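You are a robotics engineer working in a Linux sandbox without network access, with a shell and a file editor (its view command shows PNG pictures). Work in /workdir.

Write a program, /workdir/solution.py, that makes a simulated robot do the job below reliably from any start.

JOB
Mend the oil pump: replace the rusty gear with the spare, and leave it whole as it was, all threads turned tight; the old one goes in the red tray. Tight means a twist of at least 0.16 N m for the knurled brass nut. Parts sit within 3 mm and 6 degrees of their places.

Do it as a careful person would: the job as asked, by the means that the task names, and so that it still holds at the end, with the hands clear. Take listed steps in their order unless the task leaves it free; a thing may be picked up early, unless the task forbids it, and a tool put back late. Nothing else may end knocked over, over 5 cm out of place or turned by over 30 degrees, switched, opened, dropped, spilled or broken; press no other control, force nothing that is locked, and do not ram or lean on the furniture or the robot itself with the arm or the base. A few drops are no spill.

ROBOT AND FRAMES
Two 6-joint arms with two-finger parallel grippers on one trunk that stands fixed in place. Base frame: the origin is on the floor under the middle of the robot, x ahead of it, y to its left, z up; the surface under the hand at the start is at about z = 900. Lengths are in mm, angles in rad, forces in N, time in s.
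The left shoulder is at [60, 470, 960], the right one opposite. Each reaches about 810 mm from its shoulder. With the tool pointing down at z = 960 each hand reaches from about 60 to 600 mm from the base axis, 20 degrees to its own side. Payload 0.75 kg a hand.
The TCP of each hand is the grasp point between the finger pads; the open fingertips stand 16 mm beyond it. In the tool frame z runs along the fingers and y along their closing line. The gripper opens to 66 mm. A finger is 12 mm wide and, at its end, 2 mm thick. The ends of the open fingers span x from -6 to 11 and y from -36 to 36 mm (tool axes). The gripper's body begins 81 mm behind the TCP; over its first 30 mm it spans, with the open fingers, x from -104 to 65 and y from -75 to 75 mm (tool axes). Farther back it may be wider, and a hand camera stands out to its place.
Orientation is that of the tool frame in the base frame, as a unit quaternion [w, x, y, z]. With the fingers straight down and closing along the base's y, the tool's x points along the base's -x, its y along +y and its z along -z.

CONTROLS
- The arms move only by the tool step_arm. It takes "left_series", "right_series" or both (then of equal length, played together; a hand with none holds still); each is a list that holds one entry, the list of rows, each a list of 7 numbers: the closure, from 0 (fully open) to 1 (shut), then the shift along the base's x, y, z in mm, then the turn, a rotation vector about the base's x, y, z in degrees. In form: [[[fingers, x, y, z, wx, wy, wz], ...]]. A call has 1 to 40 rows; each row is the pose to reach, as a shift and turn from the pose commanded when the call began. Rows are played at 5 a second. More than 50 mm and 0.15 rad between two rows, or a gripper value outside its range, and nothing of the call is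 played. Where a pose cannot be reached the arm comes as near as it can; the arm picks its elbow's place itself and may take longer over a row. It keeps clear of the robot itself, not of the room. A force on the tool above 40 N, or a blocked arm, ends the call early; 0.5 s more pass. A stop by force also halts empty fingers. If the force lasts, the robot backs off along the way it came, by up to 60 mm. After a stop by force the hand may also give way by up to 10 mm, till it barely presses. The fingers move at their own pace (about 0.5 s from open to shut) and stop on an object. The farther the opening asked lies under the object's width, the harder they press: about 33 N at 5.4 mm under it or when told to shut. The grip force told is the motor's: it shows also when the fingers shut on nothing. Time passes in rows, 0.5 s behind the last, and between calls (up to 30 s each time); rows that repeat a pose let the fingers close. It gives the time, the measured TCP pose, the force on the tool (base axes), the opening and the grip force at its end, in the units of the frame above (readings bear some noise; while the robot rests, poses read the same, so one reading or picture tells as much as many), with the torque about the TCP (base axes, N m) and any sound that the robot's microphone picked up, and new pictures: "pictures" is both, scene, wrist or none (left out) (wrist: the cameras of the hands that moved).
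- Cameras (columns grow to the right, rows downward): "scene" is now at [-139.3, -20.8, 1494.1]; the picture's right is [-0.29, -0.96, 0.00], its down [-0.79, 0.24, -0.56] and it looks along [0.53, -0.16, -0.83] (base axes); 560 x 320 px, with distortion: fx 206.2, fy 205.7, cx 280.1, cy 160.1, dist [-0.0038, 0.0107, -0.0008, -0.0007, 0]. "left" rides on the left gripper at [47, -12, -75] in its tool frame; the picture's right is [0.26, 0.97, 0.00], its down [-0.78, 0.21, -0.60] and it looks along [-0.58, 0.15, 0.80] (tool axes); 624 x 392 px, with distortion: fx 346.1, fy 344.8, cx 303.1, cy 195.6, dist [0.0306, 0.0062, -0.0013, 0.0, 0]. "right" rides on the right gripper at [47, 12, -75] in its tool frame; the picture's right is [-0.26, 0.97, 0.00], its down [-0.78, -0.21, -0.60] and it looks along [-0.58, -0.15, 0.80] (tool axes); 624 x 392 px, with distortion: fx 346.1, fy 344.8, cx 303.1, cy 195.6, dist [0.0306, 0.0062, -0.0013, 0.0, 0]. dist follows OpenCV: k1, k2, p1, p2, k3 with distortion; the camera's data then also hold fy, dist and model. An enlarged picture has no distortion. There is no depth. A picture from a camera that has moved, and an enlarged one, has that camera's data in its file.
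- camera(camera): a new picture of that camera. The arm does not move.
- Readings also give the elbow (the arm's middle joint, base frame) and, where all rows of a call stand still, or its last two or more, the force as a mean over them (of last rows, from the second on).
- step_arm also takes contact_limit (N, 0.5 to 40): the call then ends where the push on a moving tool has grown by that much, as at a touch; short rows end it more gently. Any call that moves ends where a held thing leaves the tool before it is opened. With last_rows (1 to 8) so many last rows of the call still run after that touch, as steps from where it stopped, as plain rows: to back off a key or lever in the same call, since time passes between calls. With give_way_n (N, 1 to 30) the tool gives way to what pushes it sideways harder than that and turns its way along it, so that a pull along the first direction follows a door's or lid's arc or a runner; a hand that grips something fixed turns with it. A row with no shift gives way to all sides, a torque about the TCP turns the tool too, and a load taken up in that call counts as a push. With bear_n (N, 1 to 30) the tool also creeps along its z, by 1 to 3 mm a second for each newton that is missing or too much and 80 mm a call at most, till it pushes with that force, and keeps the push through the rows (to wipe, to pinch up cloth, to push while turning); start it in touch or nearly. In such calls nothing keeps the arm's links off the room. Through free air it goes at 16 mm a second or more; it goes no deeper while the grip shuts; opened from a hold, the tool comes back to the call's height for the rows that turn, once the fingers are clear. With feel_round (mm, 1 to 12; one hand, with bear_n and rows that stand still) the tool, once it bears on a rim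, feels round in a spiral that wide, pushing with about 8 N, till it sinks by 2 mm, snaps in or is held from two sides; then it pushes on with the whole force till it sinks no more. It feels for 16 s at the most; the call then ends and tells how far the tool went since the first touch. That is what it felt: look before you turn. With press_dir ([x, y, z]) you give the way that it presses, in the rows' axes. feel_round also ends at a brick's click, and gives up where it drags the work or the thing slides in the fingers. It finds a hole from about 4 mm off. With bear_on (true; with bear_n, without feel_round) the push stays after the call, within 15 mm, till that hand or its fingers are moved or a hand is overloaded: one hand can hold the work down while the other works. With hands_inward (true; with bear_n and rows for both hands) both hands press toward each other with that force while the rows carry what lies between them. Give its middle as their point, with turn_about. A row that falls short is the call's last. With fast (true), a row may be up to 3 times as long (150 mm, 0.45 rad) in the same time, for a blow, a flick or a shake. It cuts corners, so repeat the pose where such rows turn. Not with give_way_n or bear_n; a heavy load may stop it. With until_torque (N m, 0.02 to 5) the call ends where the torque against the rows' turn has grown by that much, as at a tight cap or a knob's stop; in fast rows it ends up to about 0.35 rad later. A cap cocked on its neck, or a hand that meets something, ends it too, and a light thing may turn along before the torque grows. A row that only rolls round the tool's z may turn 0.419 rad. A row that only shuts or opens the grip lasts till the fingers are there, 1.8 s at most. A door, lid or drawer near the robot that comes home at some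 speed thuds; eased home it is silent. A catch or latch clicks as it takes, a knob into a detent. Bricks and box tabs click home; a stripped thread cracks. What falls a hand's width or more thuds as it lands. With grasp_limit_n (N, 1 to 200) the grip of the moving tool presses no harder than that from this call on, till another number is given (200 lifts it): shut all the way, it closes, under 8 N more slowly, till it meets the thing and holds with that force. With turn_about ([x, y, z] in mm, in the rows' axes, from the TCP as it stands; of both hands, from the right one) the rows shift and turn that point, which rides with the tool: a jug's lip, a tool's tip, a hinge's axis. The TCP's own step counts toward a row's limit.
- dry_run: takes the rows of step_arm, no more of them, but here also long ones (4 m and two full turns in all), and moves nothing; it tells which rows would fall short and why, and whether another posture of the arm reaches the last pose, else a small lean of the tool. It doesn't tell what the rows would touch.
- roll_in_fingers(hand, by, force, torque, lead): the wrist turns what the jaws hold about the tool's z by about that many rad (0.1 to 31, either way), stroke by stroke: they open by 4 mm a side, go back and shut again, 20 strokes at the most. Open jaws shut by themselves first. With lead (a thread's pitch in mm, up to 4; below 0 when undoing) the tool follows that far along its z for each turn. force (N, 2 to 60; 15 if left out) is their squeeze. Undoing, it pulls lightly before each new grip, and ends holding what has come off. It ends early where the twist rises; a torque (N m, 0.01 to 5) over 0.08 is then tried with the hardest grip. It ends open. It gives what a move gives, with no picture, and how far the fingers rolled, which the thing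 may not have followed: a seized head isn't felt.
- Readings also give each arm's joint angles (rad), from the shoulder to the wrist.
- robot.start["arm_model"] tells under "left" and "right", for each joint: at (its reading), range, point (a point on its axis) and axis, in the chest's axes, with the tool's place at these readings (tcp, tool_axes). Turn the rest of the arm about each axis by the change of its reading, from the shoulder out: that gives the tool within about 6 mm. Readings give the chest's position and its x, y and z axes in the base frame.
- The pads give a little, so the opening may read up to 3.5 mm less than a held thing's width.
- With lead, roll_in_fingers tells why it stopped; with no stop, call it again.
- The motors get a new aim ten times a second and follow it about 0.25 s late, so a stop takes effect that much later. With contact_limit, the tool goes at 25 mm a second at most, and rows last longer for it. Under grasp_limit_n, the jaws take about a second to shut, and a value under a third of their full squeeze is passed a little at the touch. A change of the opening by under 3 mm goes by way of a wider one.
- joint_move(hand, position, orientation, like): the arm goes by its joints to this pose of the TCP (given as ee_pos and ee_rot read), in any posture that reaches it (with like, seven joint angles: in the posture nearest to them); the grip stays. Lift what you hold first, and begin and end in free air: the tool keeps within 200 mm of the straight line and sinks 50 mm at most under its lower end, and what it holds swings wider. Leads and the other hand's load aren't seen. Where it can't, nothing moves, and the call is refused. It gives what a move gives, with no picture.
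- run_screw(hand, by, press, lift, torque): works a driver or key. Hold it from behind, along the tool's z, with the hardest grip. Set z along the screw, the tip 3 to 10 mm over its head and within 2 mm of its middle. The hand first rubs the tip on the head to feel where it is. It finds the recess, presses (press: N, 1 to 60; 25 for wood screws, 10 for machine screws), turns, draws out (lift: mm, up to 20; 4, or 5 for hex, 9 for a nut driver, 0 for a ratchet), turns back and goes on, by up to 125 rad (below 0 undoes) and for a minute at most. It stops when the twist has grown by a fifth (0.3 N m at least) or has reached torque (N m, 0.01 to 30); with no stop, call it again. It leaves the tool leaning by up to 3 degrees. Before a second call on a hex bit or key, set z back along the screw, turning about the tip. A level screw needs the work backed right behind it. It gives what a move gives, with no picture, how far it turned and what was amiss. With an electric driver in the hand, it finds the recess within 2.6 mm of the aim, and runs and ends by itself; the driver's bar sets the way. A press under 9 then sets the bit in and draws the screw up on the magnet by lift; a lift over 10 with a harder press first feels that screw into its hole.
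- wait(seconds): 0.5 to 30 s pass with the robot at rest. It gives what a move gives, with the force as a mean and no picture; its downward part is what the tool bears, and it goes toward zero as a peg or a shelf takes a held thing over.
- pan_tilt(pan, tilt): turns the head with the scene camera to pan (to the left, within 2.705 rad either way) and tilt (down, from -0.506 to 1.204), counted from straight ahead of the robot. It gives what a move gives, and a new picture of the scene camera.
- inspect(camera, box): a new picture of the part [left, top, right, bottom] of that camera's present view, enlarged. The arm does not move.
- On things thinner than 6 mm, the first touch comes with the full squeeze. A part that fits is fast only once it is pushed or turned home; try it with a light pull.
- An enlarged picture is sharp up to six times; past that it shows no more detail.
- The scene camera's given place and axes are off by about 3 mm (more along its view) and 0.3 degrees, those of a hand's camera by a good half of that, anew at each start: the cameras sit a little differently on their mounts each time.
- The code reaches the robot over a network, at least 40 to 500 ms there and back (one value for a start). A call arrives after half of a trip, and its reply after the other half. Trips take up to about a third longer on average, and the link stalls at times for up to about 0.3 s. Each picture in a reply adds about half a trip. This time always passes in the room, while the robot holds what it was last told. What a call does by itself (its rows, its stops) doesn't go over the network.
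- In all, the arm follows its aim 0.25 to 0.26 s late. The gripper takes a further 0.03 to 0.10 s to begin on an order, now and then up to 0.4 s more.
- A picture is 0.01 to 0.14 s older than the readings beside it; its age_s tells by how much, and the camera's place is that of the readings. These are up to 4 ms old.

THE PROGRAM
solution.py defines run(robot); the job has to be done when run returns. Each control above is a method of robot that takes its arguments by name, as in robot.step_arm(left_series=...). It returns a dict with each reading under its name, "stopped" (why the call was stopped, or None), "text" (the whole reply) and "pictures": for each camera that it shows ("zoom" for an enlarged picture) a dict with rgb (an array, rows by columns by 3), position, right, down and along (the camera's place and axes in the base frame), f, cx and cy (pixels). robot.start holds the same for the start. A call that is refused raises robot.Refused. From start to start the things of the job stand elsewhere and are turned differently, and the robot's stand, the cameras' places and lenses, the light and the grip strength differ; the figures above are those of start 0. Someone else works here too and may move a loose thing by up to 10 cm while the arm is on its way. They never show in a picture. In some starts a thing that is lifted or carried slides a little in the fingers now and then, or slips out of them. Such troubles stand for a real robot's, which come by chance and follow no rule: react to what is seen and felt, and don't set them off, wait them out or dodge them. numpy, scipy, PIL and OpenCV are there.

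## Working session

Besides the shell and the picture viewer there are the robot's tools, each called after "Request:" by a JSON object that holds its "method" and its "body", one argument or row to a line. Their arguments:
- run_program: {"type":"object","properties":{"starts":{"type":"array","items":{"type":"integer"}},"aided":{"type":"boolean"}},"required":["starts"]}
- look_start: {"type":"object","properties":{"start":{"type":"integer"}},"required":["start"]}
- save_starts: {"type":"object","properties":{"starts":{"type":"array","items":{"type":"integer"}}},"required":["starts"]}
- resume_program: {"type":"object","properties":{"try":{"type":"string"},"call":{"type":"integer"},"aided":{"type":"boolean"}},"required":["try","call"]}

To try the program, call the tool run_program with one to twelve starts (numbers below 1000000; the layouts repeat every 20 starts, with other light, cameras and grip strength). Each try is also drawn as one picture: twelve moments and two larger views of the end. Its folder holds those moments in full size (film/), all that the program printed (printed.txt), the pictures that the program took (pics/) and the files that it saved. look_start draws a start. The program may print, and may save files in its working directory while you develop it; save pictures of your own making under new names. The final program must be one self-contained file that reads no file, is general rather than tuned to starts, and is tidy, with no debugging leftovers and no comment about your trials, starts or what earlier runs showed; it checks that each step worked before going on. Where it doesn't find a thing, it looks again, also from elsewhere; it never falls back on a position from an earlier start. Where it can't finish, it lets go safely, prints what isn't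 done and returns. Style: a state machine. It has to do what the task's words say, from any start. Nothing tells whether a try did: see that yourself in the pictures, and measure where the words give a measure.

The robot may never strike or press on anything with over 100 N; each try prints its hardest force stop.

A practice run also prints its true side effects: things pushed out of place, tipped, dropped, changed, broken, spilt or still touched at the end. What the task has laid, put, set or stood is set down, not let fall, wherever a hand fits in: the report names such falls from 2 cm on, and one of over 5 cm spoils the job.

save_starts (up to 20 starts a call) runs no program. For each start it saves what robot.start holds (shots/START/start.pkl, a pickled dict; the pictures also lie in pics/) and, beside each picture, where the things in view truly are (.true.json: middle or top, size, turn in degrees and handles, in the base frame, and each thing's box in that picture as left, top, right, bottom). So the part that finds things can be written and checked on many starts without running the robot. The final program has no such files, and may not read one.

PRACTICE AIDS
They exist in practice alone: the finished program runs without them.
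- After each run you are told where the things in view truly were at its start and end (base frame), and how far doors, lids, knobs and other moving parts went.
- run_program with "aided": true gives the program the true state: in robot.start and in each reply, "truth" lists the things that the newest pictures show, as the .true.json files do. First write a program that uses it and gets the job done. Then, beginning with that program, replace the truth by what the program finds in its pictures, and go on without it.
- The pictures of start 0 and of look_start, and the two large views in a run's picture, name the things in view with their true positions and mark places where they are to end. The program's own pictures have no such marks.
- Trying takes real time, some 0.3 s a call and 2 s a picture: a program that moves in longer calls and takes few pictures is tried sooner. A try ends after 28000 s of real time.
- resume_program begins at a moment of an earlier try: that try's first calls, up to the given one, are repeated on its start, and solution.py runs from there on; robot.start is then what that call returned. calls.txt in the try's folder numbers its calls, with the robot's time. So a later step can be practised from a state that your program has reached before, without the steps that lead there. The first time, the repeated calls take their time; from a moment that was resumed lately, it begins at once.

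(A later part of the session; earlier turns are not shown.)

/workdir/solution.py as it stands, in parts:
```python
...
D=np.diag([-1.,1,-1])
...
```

```bash
cd /workdir; mkdir -p src; cat > src/a_geom.py <<'E'
import math

import cv2
import numpy as np
from scipy.spatial import ConvexHull
from scipy.spatial.transform import Rotation

X, Y, Z = np.eye(3)


# ---------------------------------------------------------------- poses

def unit(v):
    return np.asarray(v, float) / (np.linalg.norm(v) + 1e-12)


def turn(vector):
    return cv2.Rodrigues(np.asarray(vector, float))[0]


def turn_vector(R):
    return Rotation.from_matrix(R).as_rotvec()


def turn_onto(a, b):
    """The shortest rotation that takes direction a to direction b."""
    c = np.cross(a, b)
    return turn(unit(c) * math.atan2(np.linalg.norm(c), np.dot(a, b)))


def angle_between(a, b):
    return math.atan2(np.linalg.norm(np.cross(a, b)), np.dot(a, b))


def wrap(a, period=2 * math.pi):
    return (a + period / 2) % period - period / 2


def heading(v):
    return math.atan2(v[1], v[0])


def level(a):
    return np.array([math.cos(a), math.sin(a), 0.0])


def pose(p=(0, 0, 0), R=None):
    T = np.eye(4)
    T[:3, 3] = p
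    if R is not None:
        T[:3, :3] = R
    return T


def inv(T):
    return pose(-T[:3, :3].T @ T[:3, 3], T[:3, :3].T)


def apply(T, points):
    return np.asarray(points, float) @ T[:3, :3].T + T[:3, 3]


def shifted(T, d):
    return pose(T[:3, 3] + d, T[:3, :3])


def moved(T, d):
    """T shifted by d[:3] and turned about its own origin by d[3:], both in the outer axes."""
    return pose(T[:3, 3] + d[:3], turn(d[3:]) @ T[:3, :3])


def difference(A, B):
    """The step d for which moved(B, d) is A."""
    return np.r_[A[:3, 3] - B[:3, 3], turn_vector(A[:3, :3] @ B[:3, :3].T)]


def turned_about(T, point, R):
    return pose(point + R @ (T[:3, 3] - point), R @ T[:3, :3])
E
cat > src/b_vision.py <<'E'


# ---------------------------------------------------------------- pictures and edge fitting

BRIGHT, WARM = 0, 1      # the two channels in which edges are sought: luminance, red minus blue


class View:
    """One picture with its camera: T is the camera's pose, hidden marks pixels to ignore."""

    def __init__(self, picture):
        self.rgb = np.asarray(picture["rgb"])
        self.height, self.width = self.rgb.shape[:2]
        axes = np.array([picture["right"], picture["down"], picture["along"]], float).T
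        self.T = pose(picture["position"], Rotation.from_matrix(axes).as_matrix())
        self.f = np.array([picture["f"], picture.get("fy", picture["f"])], float)
        self.c = np.array([picture["cx"], picture["cy"]], float)
        self.dist = np.array(picture.get("dist", np.zeros(5)), float)
        self.hidden = np.zeros((self.height, self.width), bool)
        rgb = self.rgb.astype(np.float32)
        grey = rgb.mean(2)
        self.channels = np.dstack([24 * np.sqrt(grey + 8), 20 * (rgb[..., 0] - rgb[..., 2]) / np.sqrt(grey + 30)])
        self._slopes = {}

    def pixels(self, points):
        """Pixels of points that are given in the camera's own frame."""
        points = np.asarray(points, float)
        xy = np.clip(points[..., :2] / np.maximum(points[..., 2:], 1.0), -3, 3)
        k1, k2, p1, p2 = self.dist[:4]
        x, y = xy[..., 0], xy[..., 1]
        r2 = np.minimum(x * x + y * y, 2.5)
        radial = 1 + r2 * (k1 + k2 * r2)
        bent = np.stack([x * radial + 2 * p1 * x * y + p2 * (r2 + 2 * x * x),
                         y * radial + 2 * p2 * x * y + p1 * (r2 + 2 * y * y)], -1)
        return bent * self.f + self.c

    def project(self, points):
        return self.pixels(apply(inv(self.T), points))

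    def ray(self, pixel):
        K = np.array([[self.f[0], 0, self.c[0]], [0, self.f[1], self.c[1]], [0, 0, 1]])
        xy = cv2.undistortPoints(np.array([[pixel]], float), K, self.dist).ravel()
        return self.T[:3, :3] @ unit([xy[0], xy[1], 1])

    def at_height(self, pixel, z):
        d = self.ray(pixel)
        return self.T[:3, 3] + d * (z - self.T[2, 3]) / min(d[2], -1e-3)

    def shows(self, uv, margin=2):
        u, v = np.rint(uv[..., 0]).astype(int), np.rint(uv[..., 1]).astype(int)
        inside = (u >= margin) & (u < self.width - margin) & (v >= margin) & (v < self.height - margin)
        return inside & ~self.hidden[np.clip(v, 0, self.height - 1), np.clip(u, 0, self.width - 1)]

    def slope(self, uv, normal, channel, blur):
        """How steeply each sample's channel falls along its normal, at the pixels uv (samples x places x 2)."""
        if blur not in self._slopes:
            soft = cv2.GaussianBlur(self.channels, (0, 0), blur)
            both = [cv2.Sobel(soft, cv2.CV_32F, *order, ksize=3) for order in ((1, 0), (0, 1))]
            self._slopes[blur] = np.dstack(both) * (math.hypot(blur, 1) / 3.2)
        uv = uv.astype(np.float32)
        g = cv2.remap(self._slopes[blur], uv[..., 0], uv[..., 1], cv2.INTER_LINEAR)
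        warm = (channel == WARM)[:, None]
        return -(np.where(warm, g[..., 1], g[..., 0]) * normal[:, :1] + np.where(warm, g[..., 3], g[..., 2]) * normal[:, 1:])


class Solid:
    """A convex piece of a part. cue = (channel, sign, weight) tells how its outline shows:
    sign 1 where the piece is higher in that channel than its background, -1 lower, 0 either."""

    def __init__(self, points, cue=None, blocks=True):
        points = np.asarray(points, float)
        hull = ConvexHull(points)
        self.cue, self.blocks, self.corners = cue, blocks, points[hull.vertices]
        self.middle = self.corners.mean(0)
        self.radius = np.linalg.norm(self.corners - self.middle, axis=1).max()
        self.planes, face = np.unique(hull.equations.round(5), axis=0, return_inverse=True)
        face = face.ravel()
        edges = [(face[i], face[j], *np.delete(hull.simplices[i], k))
                 for i, around in enumerate(hull.neighbors) for k, j in enumerate(around) if i < j and face[i] != face[j]]
        edges = np.array(edges)
        self.faces, self.ends = edges[:, :2], points[edges[:, 2:]]

    def outline(self, eye):
        front = self.planes[:, :3] @ eye + self.planes[:, 3] > 0
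        return self.ends[front[self.faces[:, 0]] != front[self.faces[:, 1]]]

    def hides(self, eye, points, margin=0.25):
        rays = points - eye
        reach = np.clip(rays @ (self.middle - eye) / (rays ** 2).sum(1), 0, 1)
        near = np.linalg.norm(eye + rays * reach[:, None] - self.middle, axis=1) < self.radius
        out = np.zeros(len(points), bool)
        start = self.planes[:, :3] @ eye + self.planes[:, 3] + margin
        rate = rays[near] @ self.planes[:, :3].T
        cross = -start / np.where(np.abs(rate) < 1e-9, 1e-9, rate)
        enter = np.where(rate < 0, cross, 0).max(1, initial=0)
        leave = np.where(rate >= 0, cross, 1).min(1, initial=1)
        out[near] = enter < leave
        return out


class Line:
    """A crease on a face of a part, seen from the side that `facing` points to; the cue is that of its inside."""

    def __init__(self, points, cue, facing=Z, closed=True, inside=None):
        points = np.asarray(points, float)
        self.ends = np.stack([points, np.roll(points, -1, 0)], 1)[:None if closed else -1]
        self.middle = points.mean(0) if inside is None else np.asarray(inside, float)
        self.cue, self.facing = cue, np.asarray(facing, float)

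    def outline(self, eye):
        return self.ends if (eye - self.middle) @ self.facing > 0 else self.ends[:0]


class Edges:
    """Points on the edges of a part that a view should show, in the part's own frame."""

    def __init__(self, view, part, T, others=(), spacing=4.0):
        local = inv(view.T) @ T
        eye = inv(local)[:3, 3]
        rows = [np.zeros((0, 13))]
        for index, piece in enumerate(part):
            ends = piece.outline(eye) if piece.cue else ()
            if not len(ends):
                continue
            length = np.linalg.norm(np.diff(view.pixels(apply(local, ends)), axis=1)[:, 0], axis=1)
            length = np.minimum(length, 900) + 1e-6
            total = np.cumsum(length)
            marks = np.arange(spacing / 2, total[-1], spacing)
            k = np.searchsorted(total, marks)
            along = ends[k, 1] - ends[k, 0]
            at = ends[k, 1] - along * ((total[k] - marks) / length[k])[:, None]
            along /= np.linalg.norm(along, axis=1, keepdims=True)
            rows.append(np.c_[at, along, np.tile(np.r_[piece.middle, piece.cue, index], (len(k), 1))])
        rows = np.vstack(rows)
        seen = apply(local, rows[:, :3])
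        self.expected = rows[:, 11].sum()
        rows = rows[(seen[:, 2] > 15) & view.shows(view.pixels(seen), -12)]
        for other, T_other in [(part, T), *others]:
            into = inv(T_other) @ T
            for piece in other:
                if isinstance(piece, Solid) and piece.blocks and len(rows):
                    rows = rows[~piece.hides(apply(into, eye), apply(into, rows[:, :3]))]
        self.points, self.along, self.inside = rows[:, :3], rows[:, 3:6], rows[:, 6:9]
        self.channel, self.sign, self.weight, self.piece = rows[:, 9:].T
        self.view = view

    def image(self, T):
        """Pixels of the samples and their outward normals, for the part at T."""
        local = inv(self.view.T) @ T
        uv, ahead, inside = (self.view.pixels(apply(local, p))
                             for p in (self.points, self.points + 0.3 * self.along, self.inside))
        normal = (ahead - uv)[:, ::-1] * [1, -1]
        normal /= np.linalg.norm(normal, axis=1, keepdims=True) + 1e-9
        return uv, normal * np.where(((uv - inside) * normal).sum(1) < 0, -1, 1)[:, None]

    def contrast(self, uv, normal, blur):
        s = self.view.slope(uv, normal, self.channel, blur)
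        return np.where(self.sign[:, None] == 0, np.abs(s), s * self.sign[:, None]) * self.view.shows(uv)

    def seek(self, T, reach):
        """For each sample: its normal, the pixel of the nearest strong edge along it, and a weight."""
        uv, normal = self.image(T)
        step = max(0.5, reach / 10)
        offsets = np.arange(-reach - step, reach + 1.5 * step, step)
        s = self.contrast(uv[:, None] + normal[:, None] * offsets[:, None], normal, 0.7 if reach < 5 else 1.4)
        before, here, after = s[:, :-2], s[:, 1:-1], s[:, 2:]
        peak = (here >= before) & (here > after) & (here > 2) & (before != 0) & (after != 0)
        merit = np.where(peak, np.abs(here) / (np.abs(here) + 40) * np.exp(-(offsets[1:-1] / reach) ** 2), 0)
        i, k = np.arange(len(uv)), merit.argmax(1)
        a, b, c = before[i, k], here[i, k], after[i, k]
        offset = offsets[k + 1] + step * np.clip(0.5 * (a - c) / np.minimum(a - 2 * b + c, -1e-6), -0.5, 0.5)
        weight = np.where(peak[i, k], b * b / (b * b + 150), 0) * self.weight
        return normal, uv + normal * offset[:, None], weight, self.view.shows(uv) * self.weight

    def jacobian(self, T, normal):
        """Pixels along each normal for a shift and turn of the part (outer axes, about its origin)."""
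        arm = self.points @ T[:3, :3].T
        seen = apply(inv(self.view.T), arm + T[:3, 3])
        depth = np.maximum(seen[:, 2:], 1.0)
        g = normal * self.view.f / depth
        g = np.c_[g, -(g * seen[:, :2] / depth).sum(1)] @ self.view.T[:3, :3].T
        return np.c_[g, np.cross(arm, g)]


class Fit:
    """A fitted pose: support is the weight of the edge samples that agree with it, share its part of
    those in view, and information the inverse covariance that the edges alone give."""

    def __init__(self, T, support=0.0, share=0.0, information=None, by_piece=None):
        self.T, self.support, self.share = T, support, share
        self.information = np.zeros((6, 6)) if information is None else information
        self.by_piece = by_piece or {}


def spread(mm, degrees):
    """The inverse covariance of a pose that is known to about so many mm and degrees (one value, or one an axis)."""
    return np.diag(1 / np.r_[np.ones(3) * mm, np.radians(np.ones(3) * degrees)] ** 2)


def refine(views, part, T, prior, others=(), reaches=(8, 5, 3, 2), centre=None):
    """Pulls the pose T of a part onto the edges of the views; prior is the inverse covariance about centre."""
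    centre = T if centre is None else centre
    fit = Fit(T)
    for reach in reaches:
        sets = [e for e in (Edges(view, part, T, others) for view in views) if len(e.points)]
        if not sets:
            return Fit(T)
        found = [e.seek(T, reach) for e in sets]
        scale = max(0.5, reach / 4)
        for _ in range(4):
            H, g, agree = np.zeros((6, 6)), np.zeros(6), []
            for e, (normal, target, weight, _) in zip(sets, found):
                miss = ((target - e.image(T)[0]) * normal).sum(1)
                J = e.jacobian(T, normal)
                w = weight / (1 + (miss / scale) ** 2) / (2.5 * scale) ** 2
                H, g = H + J.T @ (J * w[:, None]), g + J.T @ (miss * w)
                agree.append(weight * np.exp(-(miss / 1.3) ** 2))
            T = moved(T, np.linalg.solve(H + prior, g - prior @ difference(T, centre)))
        agree, shown = np.concatenate(agree), np.concatenate([f[3] for f in found])
        piece = np.concatenate([e.piece for e in sets]).astype(int)
        by_piece = {int(k): (agree[piece == k].sum(), shown[piece == k].sum()) for k in np.unique(piece)}
        fit = Fit(T, agree.sum(), agree.sum() / max(shown.sum(), 1.0), H, by_piece)
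    return fit


def candidates(view, part, guesses, pixels, others=(), keep=4):
    """Slides each guessed pose across the picture by up to so many pixels; returns the best matching poses."""
    step = 2.0 if pixels < 25 else 3.0
    line = np.arange(-math.ceil(pixels / step), math.ceil(pixels / step) + 1) * step
    shifts = np.stack(np.meshgrid(line, line), -1).reshape(-1, 2)
    peaks = []
    for T in guesses:
        e = Edges(view, part, T, others, spacing=6.0)
        if len(e.points) < 5:
            continue
        uv, normal = e.image(T)
        s = e.contrast(uv[:, None] + shifts, normal, 1.8)
        score = (e.weight @ (s / (np.abs(s) + 20))).reshape(len(line), -1).astype(np.float32)
        tops = np.flatnonzero(score >= cv2.dilate(score, np.ones((5, 5), np.uint8)))
        depth = np.median(apply(inv(view.T) @ T, e.points)[:, 2])
        for k in tops[np.argsort(-score.flat[tops])[:2]]:
            peaks.append((score.flat[k], shifted(T, view.T[:3, :2] @ (shifts[k] / view.f * depth))))
    return [T for _, T in sorted(peaks, key=lambda peak: -peak[0])[:keep]]


def locate(view, part, guesses, pixels, prior, others=(), keep=4):
    """The best fit of a part that lies within so many pixels of one of the guessed poses."""
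    fits = [refine([view], part, T, prior, others, (7, 4, 2.5)) for T in candidates(view, part, guesses, pixels, others, keep)]
    best = max(fits, key=lambda fit: fit.support * fit.share ** 0.5, default=Fit(guesses[0]))
    return refine([view], part, best.T, prior, others, (3, 2))
E
cat > dev.py <<'E'
import json,pickle,glob,os,sys
import numpy as np,cv2
np.set_printoptions(precision=2,suppress=True,linewidth=200)
for _f in sorted(glob.glob('/workdir/src/[a-y]_*.py')): exec(compile(open(_f).read(),_f,'exec'))
def loadpic(f):
    d=json.load(open(f[:-4]+'.json')); d['rgb']=cv2.imread(f)[:,:,::-1].copy(); return d
def draw(view,part,T,others=(),im=None,s=2,col=None):
    if im is None: im=cv2.resize((255*(view.rgb[:,:,::-1]/255.)**.8).astype(np.uint8),None,fx=s,fy=s,interpolation=cv2.INTER_CUBIC)
    e=Edges(view,part,T,others)
    if len(e.points):
        uv,n=e.image(T); n,t,w,sh=e.seek(T,2)
        for p,q,ww,ss,w0 in zip(uv,t,w,sh,e.weight):
            c=(255,0,255) if ss==0 else (0,255,0) if ww>.3*w0 and np.linalg.norm(p-q)<1 else (0,0,255)
            cv2.circle(im,tuple(((p+.5)*s*16-8).astype(int)),14,col or c,-1,cv2.LINE_AA,4)
    return im
def grid(ims,n,out='/workdir/v/a.png',s=1):
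    H=max(i.shape[0] for i in ims); W=max(i.shape[1] for i in ims)
    ims=[cv2.copyMakeBorder(i,0,H-i.shape[0],0,W-i.shape[1],cv2.BORDER_CONSTANT) for i in ims]
    while len(ims)%n: ims.append(ims[0]*0)
    m=np.vstack([np.hstack(ims[i:i+n]) for i in range(0,len(ims),n)])
    if s!=1: m=cv2.resize(m,None,fx=s,fy=s,interpolation=cv2.INTER_AREA)
    cv2.imwrite(out,m)
def truth_pose(t,z=None):
    c=list(t['centre'])
    if z is not None: c[2]=z
    return pose(c,turn(Z*np.radians(t['yaw'])))
def run_pics(run):
    """(call index, name, args, reply, camera, picture) for each picture of a logged run"""
    L=pickle.load(open(run+'/log.pkl','rb')); fs=sorted(glob.glob(run+'/pics/*.png')); js=[json.load(open(f[:-4]+'.json')) if os.path.exists(f[:-4]+'.json') else None for f in fs]
    out=[]; used=set(); last=L[0][2]
    for i,(n,k,r) in enumerate(L):
        if 't' in r: last=r
        for cam,p in r.get('pictures',{}).items():
            for f,j in zip(fs,js):
                if j and f not in used and f.endswith(cam+'.png') and np.allclose(j['position'],p['position']) and abs(j['age_s']-p['age_s'])<1e-6 and abs(j['cx']-p['cx'])<1e-6:
                    used.add(f); out.append((i,n,k,last,cam,f)); break
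    return L,out
E
cat > pm.py <<'E'
from dev import *
def circle(r,z,at=(0,0),n=24):
    a=np.arange(n)*2*math.pi/n
    return np.c_[at[0]+r*np.cos(a),at[1]+r*np.sin(a),np.full(n,float(z))]
def rounded(a,b,r,z,at=(0,0),n=5):
    pts=[]
    for k,(sx,sy) in enumerate(((1,1),(-1,1),(-1,-1),(1,-1))):
        t=(k+np.linspace(0,1,n+1))*math.pi/2
        pts.append(np.c_[at[0]+sx*(a-r)+r*np.cos(t),at[1]+sy*(b-r)+r*np.sin(t),np.full(n+1,float(z))])
    return np.vstack(pts)
P0=dict(pz=8,ba=65,bb=49,br=13,bz=45,ca=65,cb=49,cr=13,cz0=46,cz=53,sa=31,sb=13,sz=65,capr=10.5,capz=69,capx=18,shr=6.2,shz=88,shx=-18,hr=7.4,nr=10.7,nz=72,nz0=58,colr=8,nh=4.2,pa=95,pb=70,lx=86,ly=12,lz=16,boltx=76,boltr=6,boltz=21,plz=27,plr=8,ply=59)
def pump(p):
    g=type('g',(),p); S=[]
    S.append(Solid(np.r_[rounded(g.pa,g.pb,1,0),rounded(g.pa,g.pb,1,g.pz)]))
    S.append(Line(rounded(g.pa,g.pb,1,g.pz),(BRIGHT,0,.5)))
    S.append(Solid(np.r_[rounded(g.ba,g.bb,g.br,g.pz),rounded(g.ba,g.bb,g.br,g.bz)],(WARM,-1,1)))
    S.append(Solid(np.r_[rounded(g.ca,g.cb,g.cr,g.cz0),rounded(g.ca,g.cb,g.cr,g.cz-1),rounded(g.ca-1,g.cb-1,g.cr-1,g.cz)],(BRIGHT,1,1)))
    S.append(Solid(np.r_[rounded(g.sa,g.sb,g.sb-.1,g.cz),rounded(g.sa,g.sb,g.sb-.1,g.sz)]))
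    S.append(Line(rounded(g.sa,g.sb,g.sb-.1,g.sz),(BRIGHT,1,.5)))
    S.append(Solid(np.r_[circle(g.capr,g.sz,(g.capx,0)),circle(g.capr,g.capz,(g.capx,0))]))
    S.append(Line(circle(g.capr,g.capz,(g.capx,0)),(BRIGHT,1,1)))
    S.append(Solid(np.r_[circle(g.shr,g.sz,(g.shx,0)),circle(g.shr,g.shz,(g.shx,0))],(BRIGHT,-1,.7)))
    S.append(Line(circle(g.hr,g.sz,(g.shx,0)),(BRIGHT,-1,1)))
    for x in (-52,52):
        for y in (-36,36):
            S.append(Solid(np.r_[circle(g.nr,g.nz0,(x,y)),circle(g.nr,g.nz,(x,y))],(WARM,1,1)))
            S.append(Solid(np.r_[circle(g.colr,g.cz,(x,y)),circle(g.colr,g.nz0,(x,y))],(WARM,1,1)))
            S.append(Line(circle(g.nh,g.nz,(x,y)),(BRIGHT,-1,1)))
    for s in (-1,1):
        S.append(Solid([[s*x,y,z] for x in (55,g.lx) for y in (-g.ly,g.ly) for z in (g.pz,g.lz)],(WARM,-1,1)))
        S.append(Solid(np.r_[circle(g.boltr,g.lz,(s*g.boltx,0)),circle(g.boltr,g.boltz,(s*g.boltx,0))],(WARM,1,.5)))
        S.append(Solid(np.r_[circle(g.plr,s*51,(0,g.plz)),circle(g.plr,s*g.ply,(0,g.plz))][:,[0,2,1]],(WARM,1,.5)))
    return S
CAM=pose([47.5,12.6,-75.9],Rotation.from_matrix([[-0.2561,-0.776,-0.5764],[0.9666,-0.2055,-0.1528],[0.0001,-0.5964,0.8027]]).as_matrix())
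def fingermask(view,w):
    m=np.zeros((view.height,view.width),np.uint8)
    for sg in (1,-1):
        for pts in ([[13,-1.5,17],[0,-1.5,17],[13,4,17],[24,-1.5,-45],[-20,-1.5,-45],[24,30,-45],[-20,30,-45]],[[32,-1.5,-47],[35,40,-47],[-30,-1.5,-47],[-30,40,-47],[-30,-1.5,-70],[25,-1.5,-70],[-30,40,-70]]):
            uv=view.pixels(apply(inv(CAM),(np.array(pts)+[0,w/2,0])*[1,sg,1]))
            cv2.fillConvexPoly(m,cv2.convexHull(uv.astype(np.int32)),1)
    view.hidden=m>0
E
cat > an4.py <<'E'
from pm import *
import time
M=pump(P0); ims=[]; out=[]
for run in ('runs/005_start3','runs/005_start12'):
    L,pics=run_pics(run); T=truth_pose(L[0][2]['truth'][0],900)
    for i,n,k,r,cam,f in pics[3:]:
        v=View(loadpic(f)); t=time.time()
        if cam=='right' or k.get('camera')=='right': fingermask(v,r['right_gripper_width'])
        fit=locate(v,M,[turned_about(T,T[:3,3]+Z*60,turn(Z*a)) for a in (-.06,0,.06)],40,spread(15,5))
        tool=v.T@inv(CAM); true=T@inv(fit.T)@tool; d=difference(true,tool)
        print(f[-14:],round(fit.support),round(fit.share,2),d[:3],np.degrees(d[3:]),round(time.time()-t,2))
        im=draw(v,M,fit.T,s=1.5); ims.append(im); out.append((f,cam,k,r['right_gripper_width'],fit.T))
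grid([ims[i] for i in (0,1,8,10,15,16)],2); pickle.dump(out,open('v/fits.pkl','wb'))
E
python3 an4.py
```

```text
s/003_zoom.png 363 0.52 [ 1.01 -0.21  0.4 ] [-0.11  0.17  0.09] 0.4
/007_right.png 237 0.63 [ 4.28 -3.31 -0.89] [1.12 2.12 0.86] 0.2
/011_right.png 227 0.56 [ 3.93 -3.14 -0.69] [1.33 2.1  0.83] 0.23
/014_right.png 267 0.63 [ 2.47  0.24 -0.77] [0.17 2.41 0.25] 0.21
/018_right.png 245 0.62 [-0.97  0.17 -0.33] [-0.15  1.59  0.25] 0.21
/022_right.png 271 0.61 [-2.78 -1.56 -0.24] [-0.02  1.3   0.24] 0.2
/026_right.png 280 0.62 [ 4.46 -4.08 -0.75] [0.5  2.4  0.06] 0.2
/029_right.png 244 0.55 [ 4.4  -4.21 -2.23] [0.45 1.98 0.26] 0.23
/033_right.png 250 0.53 [ 3.39 -1.34 -1.79] [-0.22  1.77 -0.18] 0.23
/036_right.png 291 0.66 [ 4.02 -2.44 -0.04] [0.83 2.42 0.4 ] 0.27
/040_right.png 324 0.64 [ 5.46 -1.78  0.78] [0.03 3.02 0.54] 0.2
/044_right.png 159 0.79 [ 3.89 -1.76 -1.28] [0.92 1.85 0.54] 0.15
/046_right.png 237 0.58 [ 4.18 -2.85 -0.7 ] [1.2  2.31 0.93] 0.2
/047_right.png 195 0.56 [ 3.95 -3.13 -0.7 ] [1.24 2.17 0.86] 0.19
/048_right.png 179 0.58 [ 3.75 -3.38 -0.72] [1.38 2.06 0.8 ] 0.18
/050_right.png 167 0.57 [ 3.41 -3.25 -0.59] [1.28 1.61 0.85] 0.18
/051_right.png 170 0.55 [ 3.43 -3.32 -0.68] [1.3  1.63 0.83] 0.18
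s/052_zoom.png 79 0.27 [ 2.29 -2.58 -0.16] [ 1.12 -0.15  2.59] 0.18
s/003_zoom.png 381 0.49 [-3.17 -5.52 14.19] [0.6  0.43 0.43] 0.41
/007_right.png 234 0.64 [ 2.41 -3.29  0.2 ] [-1.31  0.02  0.25] 0.29
/011_right.png 242 0.61 [ 2.04 -0.94  0.24] [-2.43  0.11  0.2 ] 0.31
/014_right.png 261 0.6 [ 2.42 -3.37 -0.21] [-1.51  0.09  1.03] 0.32
/018_right.png 267 0.61 [ 1.42 -2.75  0.08] [-2.27 -1.04  0.44] 0.32
/021_right.png 267 0.66 [ 2.33 -2.88  0.54] [-2.12 -1.06  0.59] 0.31
/025_right.png 284 0.67 [ 1.49 -1.42 -0.04] [-1.62 -0.75  0.7 ] 0.31
/029_right.png 245 0.61 [ 3.81 -0.52  1.75] [-1.81 -0.45  0.2 ] 0.3
/032_right.png 241 0.51 [ 2.2  -0.78 -1.5 ] [-1.33 -0.92  1.03] 0.34
/036_right.png 285 0.62 [ 4.49 -3.42  1.52] [-1.65  0.5   0.72] 0.31
/040_right.png 341 0.63 [ 3.16 -2.72  2.31] [-1.73 -0.04  0.37] 0.34
/043_right.png 170 0.8 [ 1.61 -2.84  2.87] [-1.46  0.79  0.39] 0.24
/045_right.png 236 0.58 [ 2.16 -0.85  0.23] [-2.41  0.03  0.27] 0.3
/047_right.png 209 0.59 [ 2.11 -0.65  0.15] [-2.56  0.15  0.19] 0.28
/048_right.png 175 0.57 [ 1.96 -3.02  0.35] [-0.97 -0.11  0.32] 0.17
/049_right.png 156 0.55 [ 2.1  -3.08  0.23] [-0.91  0.1   0.33] 0.18
/050_right.png 150 0.54 [ 2.42 -3.15  0.39] [-0.91  0.15  0.31] 0.18
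s/052_zoom.png 110 0.4 [ 5.19 -2.99 -2.16] [-0.66  2.63  2.25] 0.23
```

View /workdir/v/a.png

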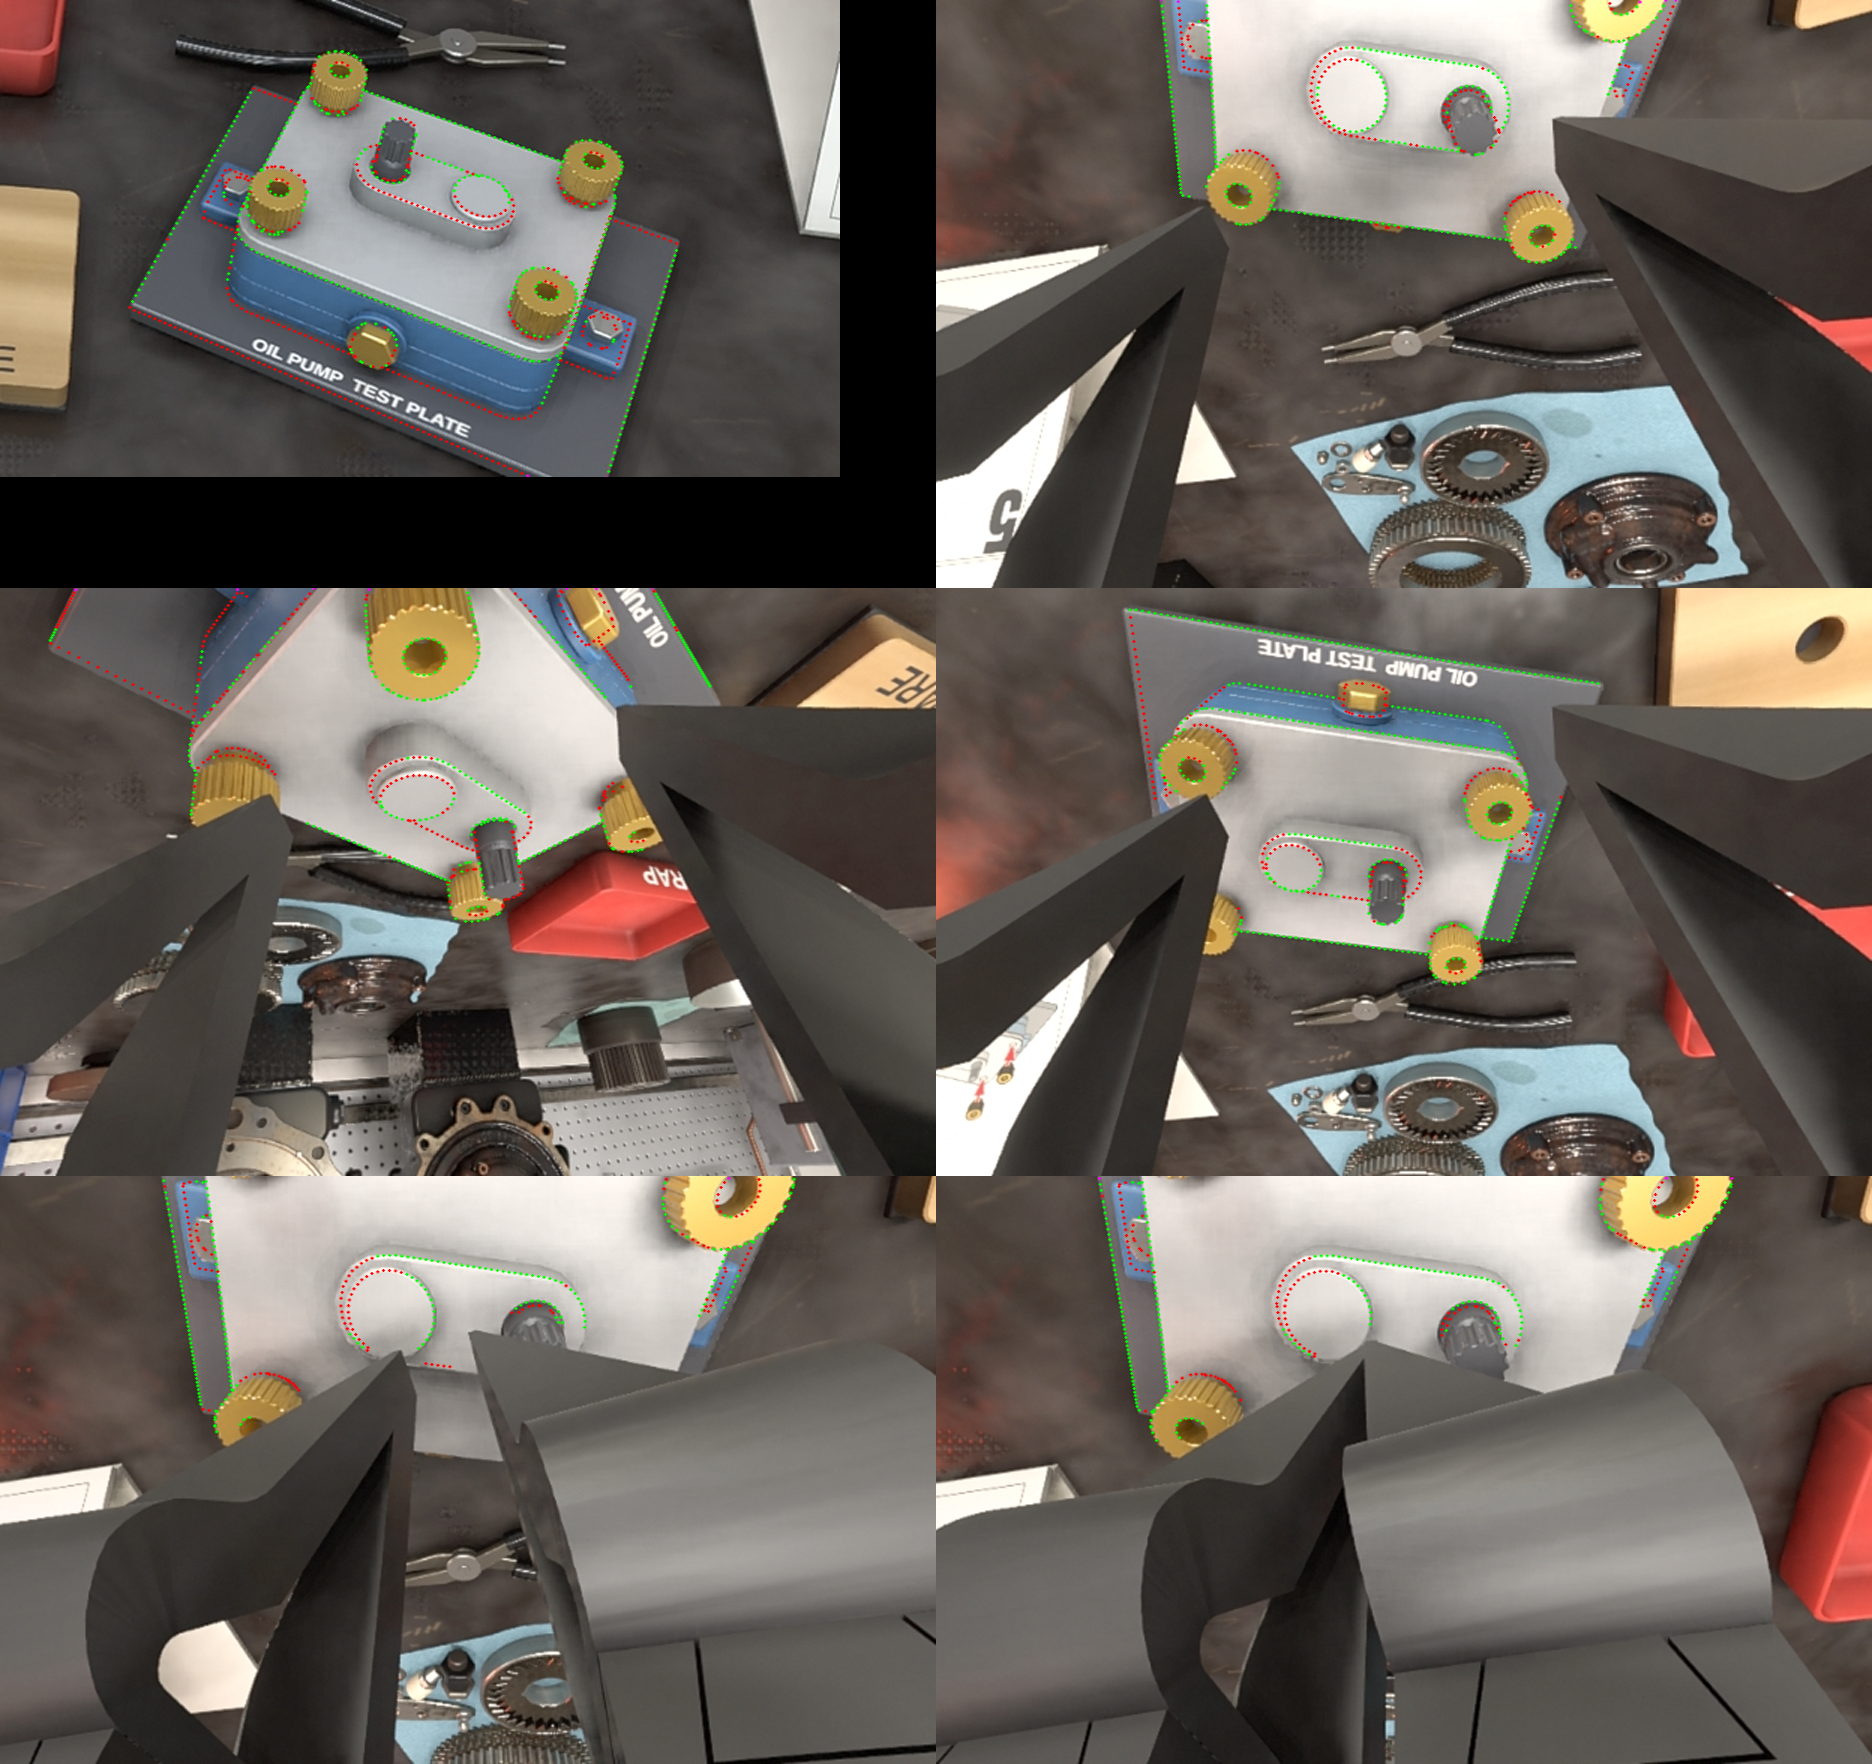

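```bash
cd /workdir; cat > ba.py <<'E'
from dev import *
for _c in (Solid,Line):
    def _w(c):
        o=c.__init__
        def i(s,points,*a,**k):
            o(s,points,*a,**k); s.pts=np.asarray(points,float)
        c.__init__=i
    _w(_c)
def bundle(build,P,obs,free,reaches=(5,4,3,3,2,2,2),pprior=2.0):
    """obs: list of dict(view,T,prior,kw,others)"""
    P=dict(P); P0=dict(P)
    for reach in reaches:
        cache={}
        def models(kw):
            key=repr(kw)
            if key not in cache: cache[key]=(build(P,**kw),[build({**P,n:P[n]+.01},**kw) for n in free])
            return cache[key]
        n=len(free); H=np.eye(n)/pprior**2; g=-np.array([P[k]-P0[k] for k in free])/pprior**2; sh=[]
        for o in obs:
            M,Ms=models(o.get('kw',{})); v=o['view']; ot=o.get('others',())
            fit=refine([v],M,o['T'],o.get('prior',spread(15,5)),ot,reaches=(reach,),centre=o.get('centre')); o['T']=T=fit.T; o['fit']=fit; sh.append(fit.share)
            e=Edges(v,M,T,ot)
            if len(e.points)<10: continue
            normal,target,w,_=e.seek(T,reach); miss=((target-e.image(T)[0])*normal).sum(1); J=e.jacobian(T,normal)
            w=w/(1+(miss/(reach/2.5))**2); D=np.zeros((len(w),n)); eye=inv(inv(v.T)@T)[:3,3]
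            for k in np.unique(e.piece).astype(int):
                m=e.piece==k; E=M[k].outline(eye); a=E[:,0]; b=E[:,1]-a; p=e.points[m]
                t=np.clip(((p[:,None]-a)*b).sum(2)/np.maximum((b*b).sum(1),1e-12),0,1); s=np.linalg.norm(a+t[...,None]*b-p[:,None],axis=2).argmin(1); t=t[np.arange(len(s)),s][:,None]
                ia,ib=[np.linalg.norm(E[s,j][:,None]-M[k].pts,axis=2).argmin(1) for j in (0,1)]
                for j,N in enumerate(Ms):
                    d=(N[k].pts-M[k].pts)/.01
                    D[m,j]=(((d[ia]*(1-t)+d[ib]*t)@T[:3,:3].T)*J[m,:3]).sum(1)
            A=J.T@(J*w[:,None])+o.get('prior',spread(15,5))*4; B=J.T@(D*w[:,None]); Ai=np.linalg.inv(A)
            H+=D.T@(D*w[:,None])-B.T@Ai@B; g+=D.T@(miss*w)-B.T@Ai@(J.T@(miss*w))
        d=np.linalg.solve(H,g)
        for k,x in zip(free,d): P[k]+=x
        print(reach,'share',np.mean(sh).round(3),'step',abs(d).max().round(2))
    sd=np.sqrt(np.diag(np.linalg.inv(H)))
    print(' '.join(f'{k}={P[k]:.2f}({s:.2f})' for k,s in zip(free,sd)))
    return P
E
python3 - <<'E'
s=open('/workdir/pm.py').read()
s=s.replace("from dev import *","from ba import *")
s=s.replace("S.append(Solid(np.r_[circle(g.nr,g.nz0,(x,y)),circle(g.nr,g.nz,(x,y))],(WARM,1,1)))","S.append(Solid(np.r_[circle(g.nr,g.nz0,(x,y)),circle(g.nr,g.nz-.6,(x,y)),circle(g.nr2,g.nz,(x,y))],(WARM,1,1)))")
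s=s.replace("nr=10.7,","nr=10.7,nr2=10.2,nx=52,ny=36,").replace("for x in (-52,52):","for x in (-g.nx,g.nx):").replace("for y in (-36,36):","for y in (-g.ny,g.ny):")
s=s.replace("pz=8","pz=10").replace("capz=69","capz=68").replace("lx=86,ly=12,lz=16","lx=88,ly=13,lz=20").replace("boltz=21","boltz=25")
open('/workdir/pm.py','w').write(s)
E
cat > an5.py <<'E'
from pm import *
obs=[]
for f,cam,k,w,T in pickle.load(open('v/fits.pkl','rb')):
    v=View(loadpic(f))
    if cam=='right' or k.get('camera')=='right': fingermask(v,w)
    obs.append(dict(view=v,T=T,f=f))
P=bundle(pump,P0,obs,[k for k in P0 if k not in('nx','cz')],reaches=(6,5,4,4,3,3,3,2,2,2))
M=pump(P); pickle.dump(P,open('v/P.pkl','wb'))
grid([draw(obs[i]['view'],M,obs[i]['T'],s=1.5) for i in (0,3,8,27)],2)
for run,oo in (('runs/005_start3',obs[:18]),('runs/005_start12',obs[18:])):
    L,pics=run_pics(run); T=truth_pose(L[0][2]['truth'][0],900)
    for o,pc in zip(oo,pics[3:]):
        tool=o['view'].T@inv(CAM); true=T@inv(o['T'])@tool; d=difference(true,tool); w=pose([0,0,0]); 
        print(o['f'][-13:],round(o['fit'].share,2),d[:3],np.degrees(d[3:]),'wrist',apply(true,[0,0,-200])-apply(tool,[0,0,-200]),'in tool',np.degrees(tool[:3,:3].T@d[3:]))
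E
python3 an5.py
```

```text
6 share 0.601 step 2.18
5 share 0.738 step 0.65
4 share 0.774 step 0.43
4 share 0.785 step 0.21
3 share 0.789 step 0.21
3 share 0.791 step 0.15
3 share 0.792 step 0.16
2 share 0.792 step 0.14
2 share 0.793 step 0.11
2 share 0.793 step 0.1
pz=10.91(0.09) ba=64.73(0.09) bb=48.59(0.06) br=12.15(0.25) bz=45.02(1.99) ca=64.97(0.03) cb=48.96(0.03) cr=12.92(0.15) cz0=46.60(0.11) sa=31.86(0.03) sb=13.43(0.02) sz=64.85(0.07) capr=11.17(0.01) capz=67.54(0.07) capx=18.09(0.02) shr=7.39(0.02) shz=84.45(0.13) shx=-18.04(0.02) hr=7.85(0.02) nr=10.74(0.02) nr2=10.96(0.02) ny=35.99(0.02) nz=71.38(0.06) nz0=59.83(0.09) colr=7.27(0.04) nh=4.13(0.02) pa=94.84(0.05) pb=69.83(0.04) lx=87.56(0.06) ly=13.37(0.05) lz=19.10(0.12) boltx=77.05(0.10) boltr=6.22(0.09) boltz=24.84(0.23) plz=28.72(0.16) plr=9.38(0.09) ply=59.69(0.08)
/003_zoom.png 0.82 [ 1.76 -1.65  0.07] [0.05 0.16 0.07] wrist [ 1.85 -1.9   0.62] in tool [ 0.11 -0.13  0.05]
007_right.png 0.86 [ 3.75 -1.85 -0.88] [0.43 1.87 0.57] wrist [10.23 -3.3  -1.03] in tool [-0.43  1.86 -0.61]
011_right.png 0.84 [ 3.82 -1.79 -0.82] [0.46 2.01 0.4 ] wrist [10.82 -3.38 -0.95] in tool [-0.45  2.   -0.42]
014_right.png 0.79 [ 1.96 -0.13 -1.14] [0.37 1.95 0.42] wrist [ 8.72 -1.35 -1.35] in tool [-1.61  1.13 -0.48]
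018_right.png 0.73 [-0.1  -0.19 -0.56] [0.16 2.13 0.53] wrist [ 7.3  -0.67 -0.83] in tool [-2.12 -0.13 -0.59]
022_right.png 0.7 [-1.94 -1.28 -0.35] [-0.2   1.86  0.52] wrist [ 4.49 -0.53 -0.61] in tool [-1.45 -1.15 -0.55]
026_right.png 0.83 [ 3.74 -4.11 -0.86] [0.51 1.96 0.35] wrist [10.55 -5.86 -1.06] in tool [ 1.02  1.73 -0.4 ]
029_right.png 0.75 [ 4.21 -3.39 -2.26] [-0.1   1.97 -0.  ] wrist [10.75 -3.06 -0.17] in tool [ 0.1   1.96 -0.08]
033_right.png 0.71 [ 3.25 -1.34 -2.24] [-0.21  1.61 -0.28] wrist [ 7.93 -0.33  0.  ] in tool [-0.64  1.37  0.64]
036_right.png 0.77 [ 3.54 -1.62 -1.36] [0.31 1.9  0.33] wrist [10.14 -2.67 -1.48] in tool [-0.31  1.89 -0.36]
040_right.png 0.84 [ 4.18 -2.3  -0.91] [0.19 2.07 0.61] wrist [11.36 -2.92 -1.05] in tool [-0.19  2.06 -0.65]
044_right.png 0.9 [ 3.31 -0.93 -0.75] [0.45 1.55 0.53] wrist [ 8.7  -2.48 -0.86] in tool [-0.44  1.54 -0.55]
046_right.png 0.82 [ 3.63 -1.69 -0.8 ] [0.45 1.99 0.41] wrist [10.57 -3.23 -0.93] in tool [-0.46  1.98 -0.43]
047_right.png 0.84 [ 3.58 -1.91 -0.89] [0.44 1.97 0.41] wrist [10.45 -3.41 -1.01] in tool [-0.44  1.97 -0.43]
048_right.png 0.86 [ 3.57 -2.01 -0.92] [0.48 1.97 0.42] wrist [10.43 -3.64 -1.05] in tool [-0.48  1.96 -0.44]
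050_right.png 0.85 [ 3.54 -1.94 -0.91] [0.48 1.94 0.42] wrist [10.3  -3.59 -1.03] in tool [-0.48  1.93 -0.45]
051_right.png 0.84 [ 3.54 -1.96 -0.94] [0.48 1.94 0.42] wrist [10.31 -3.6  -1.06] in tool [-0.48  1.94 -0.44]
/052_zoom.png 0.54 [ 2.15 -3.33 -1.16] [1.82 0.33 1.29] wrist [ 3.31 -9.67 -1.19] in tool [-1.82  0.31 -1.29]
/003_zoom.png 0.76 [-2.01  1.33  6.5 ] [-0.01  0.08  0.12] wrist [-2.09  0.94  6.74] in tool [ 0.13 -0.04 -0.06]
007_right.png 0.85 [ 1.86 -1.67  0.28] [-2.08 -0.17  0.28] wrist [1.25 5.61 0.04] in tool [ 2.09 -0.16 -0.25]
011_right.png 0.83 [ 1.42 -1.4   0.2 ] [-2.1  -0.25  0.49] wrist [0.49 5.92 0.01] in tool [ 2.1  -0.25 -0.48]
014_right.png 0.81 [ 1.49 -2.38 -0.03] [-2.09 -0.36  0.6 ] wrist [ 0.13  4.97 -0.32] in tool [ 1.76  1.22 -0.54]
018_right.png 0.79 [ 2.07 -3.08 -0.03] [-2.07 -0.56  0.68] wrist [-0.    4.16 -0.3 ] in tool [ 0.6   2.08 -0.61]
021_right.png 0.75 [ 2.8  -2.78  0.45] [-2.19 -0.77  0.65] wrist [0.01 4.91 0.16] in tool [-0.99  2.13 -0.58]
025_right.png 0.75 [ 2.28 -0.97 -0.15] [-1.91 -0.2   0.56] wrist [ 1.52  5.74 -0.41] in tool [ 1.21 -1.51 -0.51]
029_right.png 0.78 [ 3.51 -0.79  1.45] [-1.65 -0.66  0.35] wrist [1.28 4.24 0.47] in tool [ 1.45 -0.68 -0.84]
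032_right.png 0.76 [ 2.6  -0.12 -0.69] [-1.87 -0.59  0.93] wrist [1.73 4.46 0.43] in tool [ 1.15  0.75 -1.69]
036_right.png 0.83 [ 3.15 -2.54  0.46] [-2.03 -0.38  0.56] wrist [1.76 4.55 0.25] in tool [ 2.03 -0.38 -0.55]
040_right.png 0.76 [ 2.59 -2.52  0.58] [-1.84 -0.67  0.32] wrist [0.24 3.91 0.38] in tool [ 1.85 -0.67 -0.31]
043_right.png 0.9 [ 0.46 -1.75  0.86] [-2.2  -0.26  0.22] wrist [-0.48  5.92  0.64] in tool [ 2.2  -0.28 -0.2 ]
045_right.png 0.82 [ 1.6  -1.22  0.12] [-2.15 -0.28  0.56] wrist [ 0.58  6.28 -0.09] in tool [ 2.15 -0.27 -0.54]
047_right.png 0.82 [ 1.44 -1.37  0.02] [-2.1  -0.28  0.56] wrist [ 0.41  5.98 -0.2 ] in tool [ 2.11 -0.28 -0.53]
048_right.png 0.84 [ 1.45 -1.35  0.01] [-2.09 -0.3   0.58] wrist [ 0.35  5.95 -0.21] in tool [ 2.09 -0.3  -0.55]
049_right.png 0.84 [ 1.51 -1.33 -0.07] [-2.08 -0.18  0.57] wrist [ 0.83  5.95 -0.29] in tool [ 2.09 -0.18 -0.54]
050_right.png 0.81 [ 1.76 -1.37  0.07] [-2.11 -0.17  0.59] wrist [ 1.12  6.   -0.15] in tool [ 2.11 -0.17 -0.56]
/052_zoom.png 0.54 [ 2.79 -3.5  -0.3 ] [0.16 1.09 1.47] wrist [ 6.56 -3.96 -0.38] in tool [-0.15  1.08 -1.49]
```

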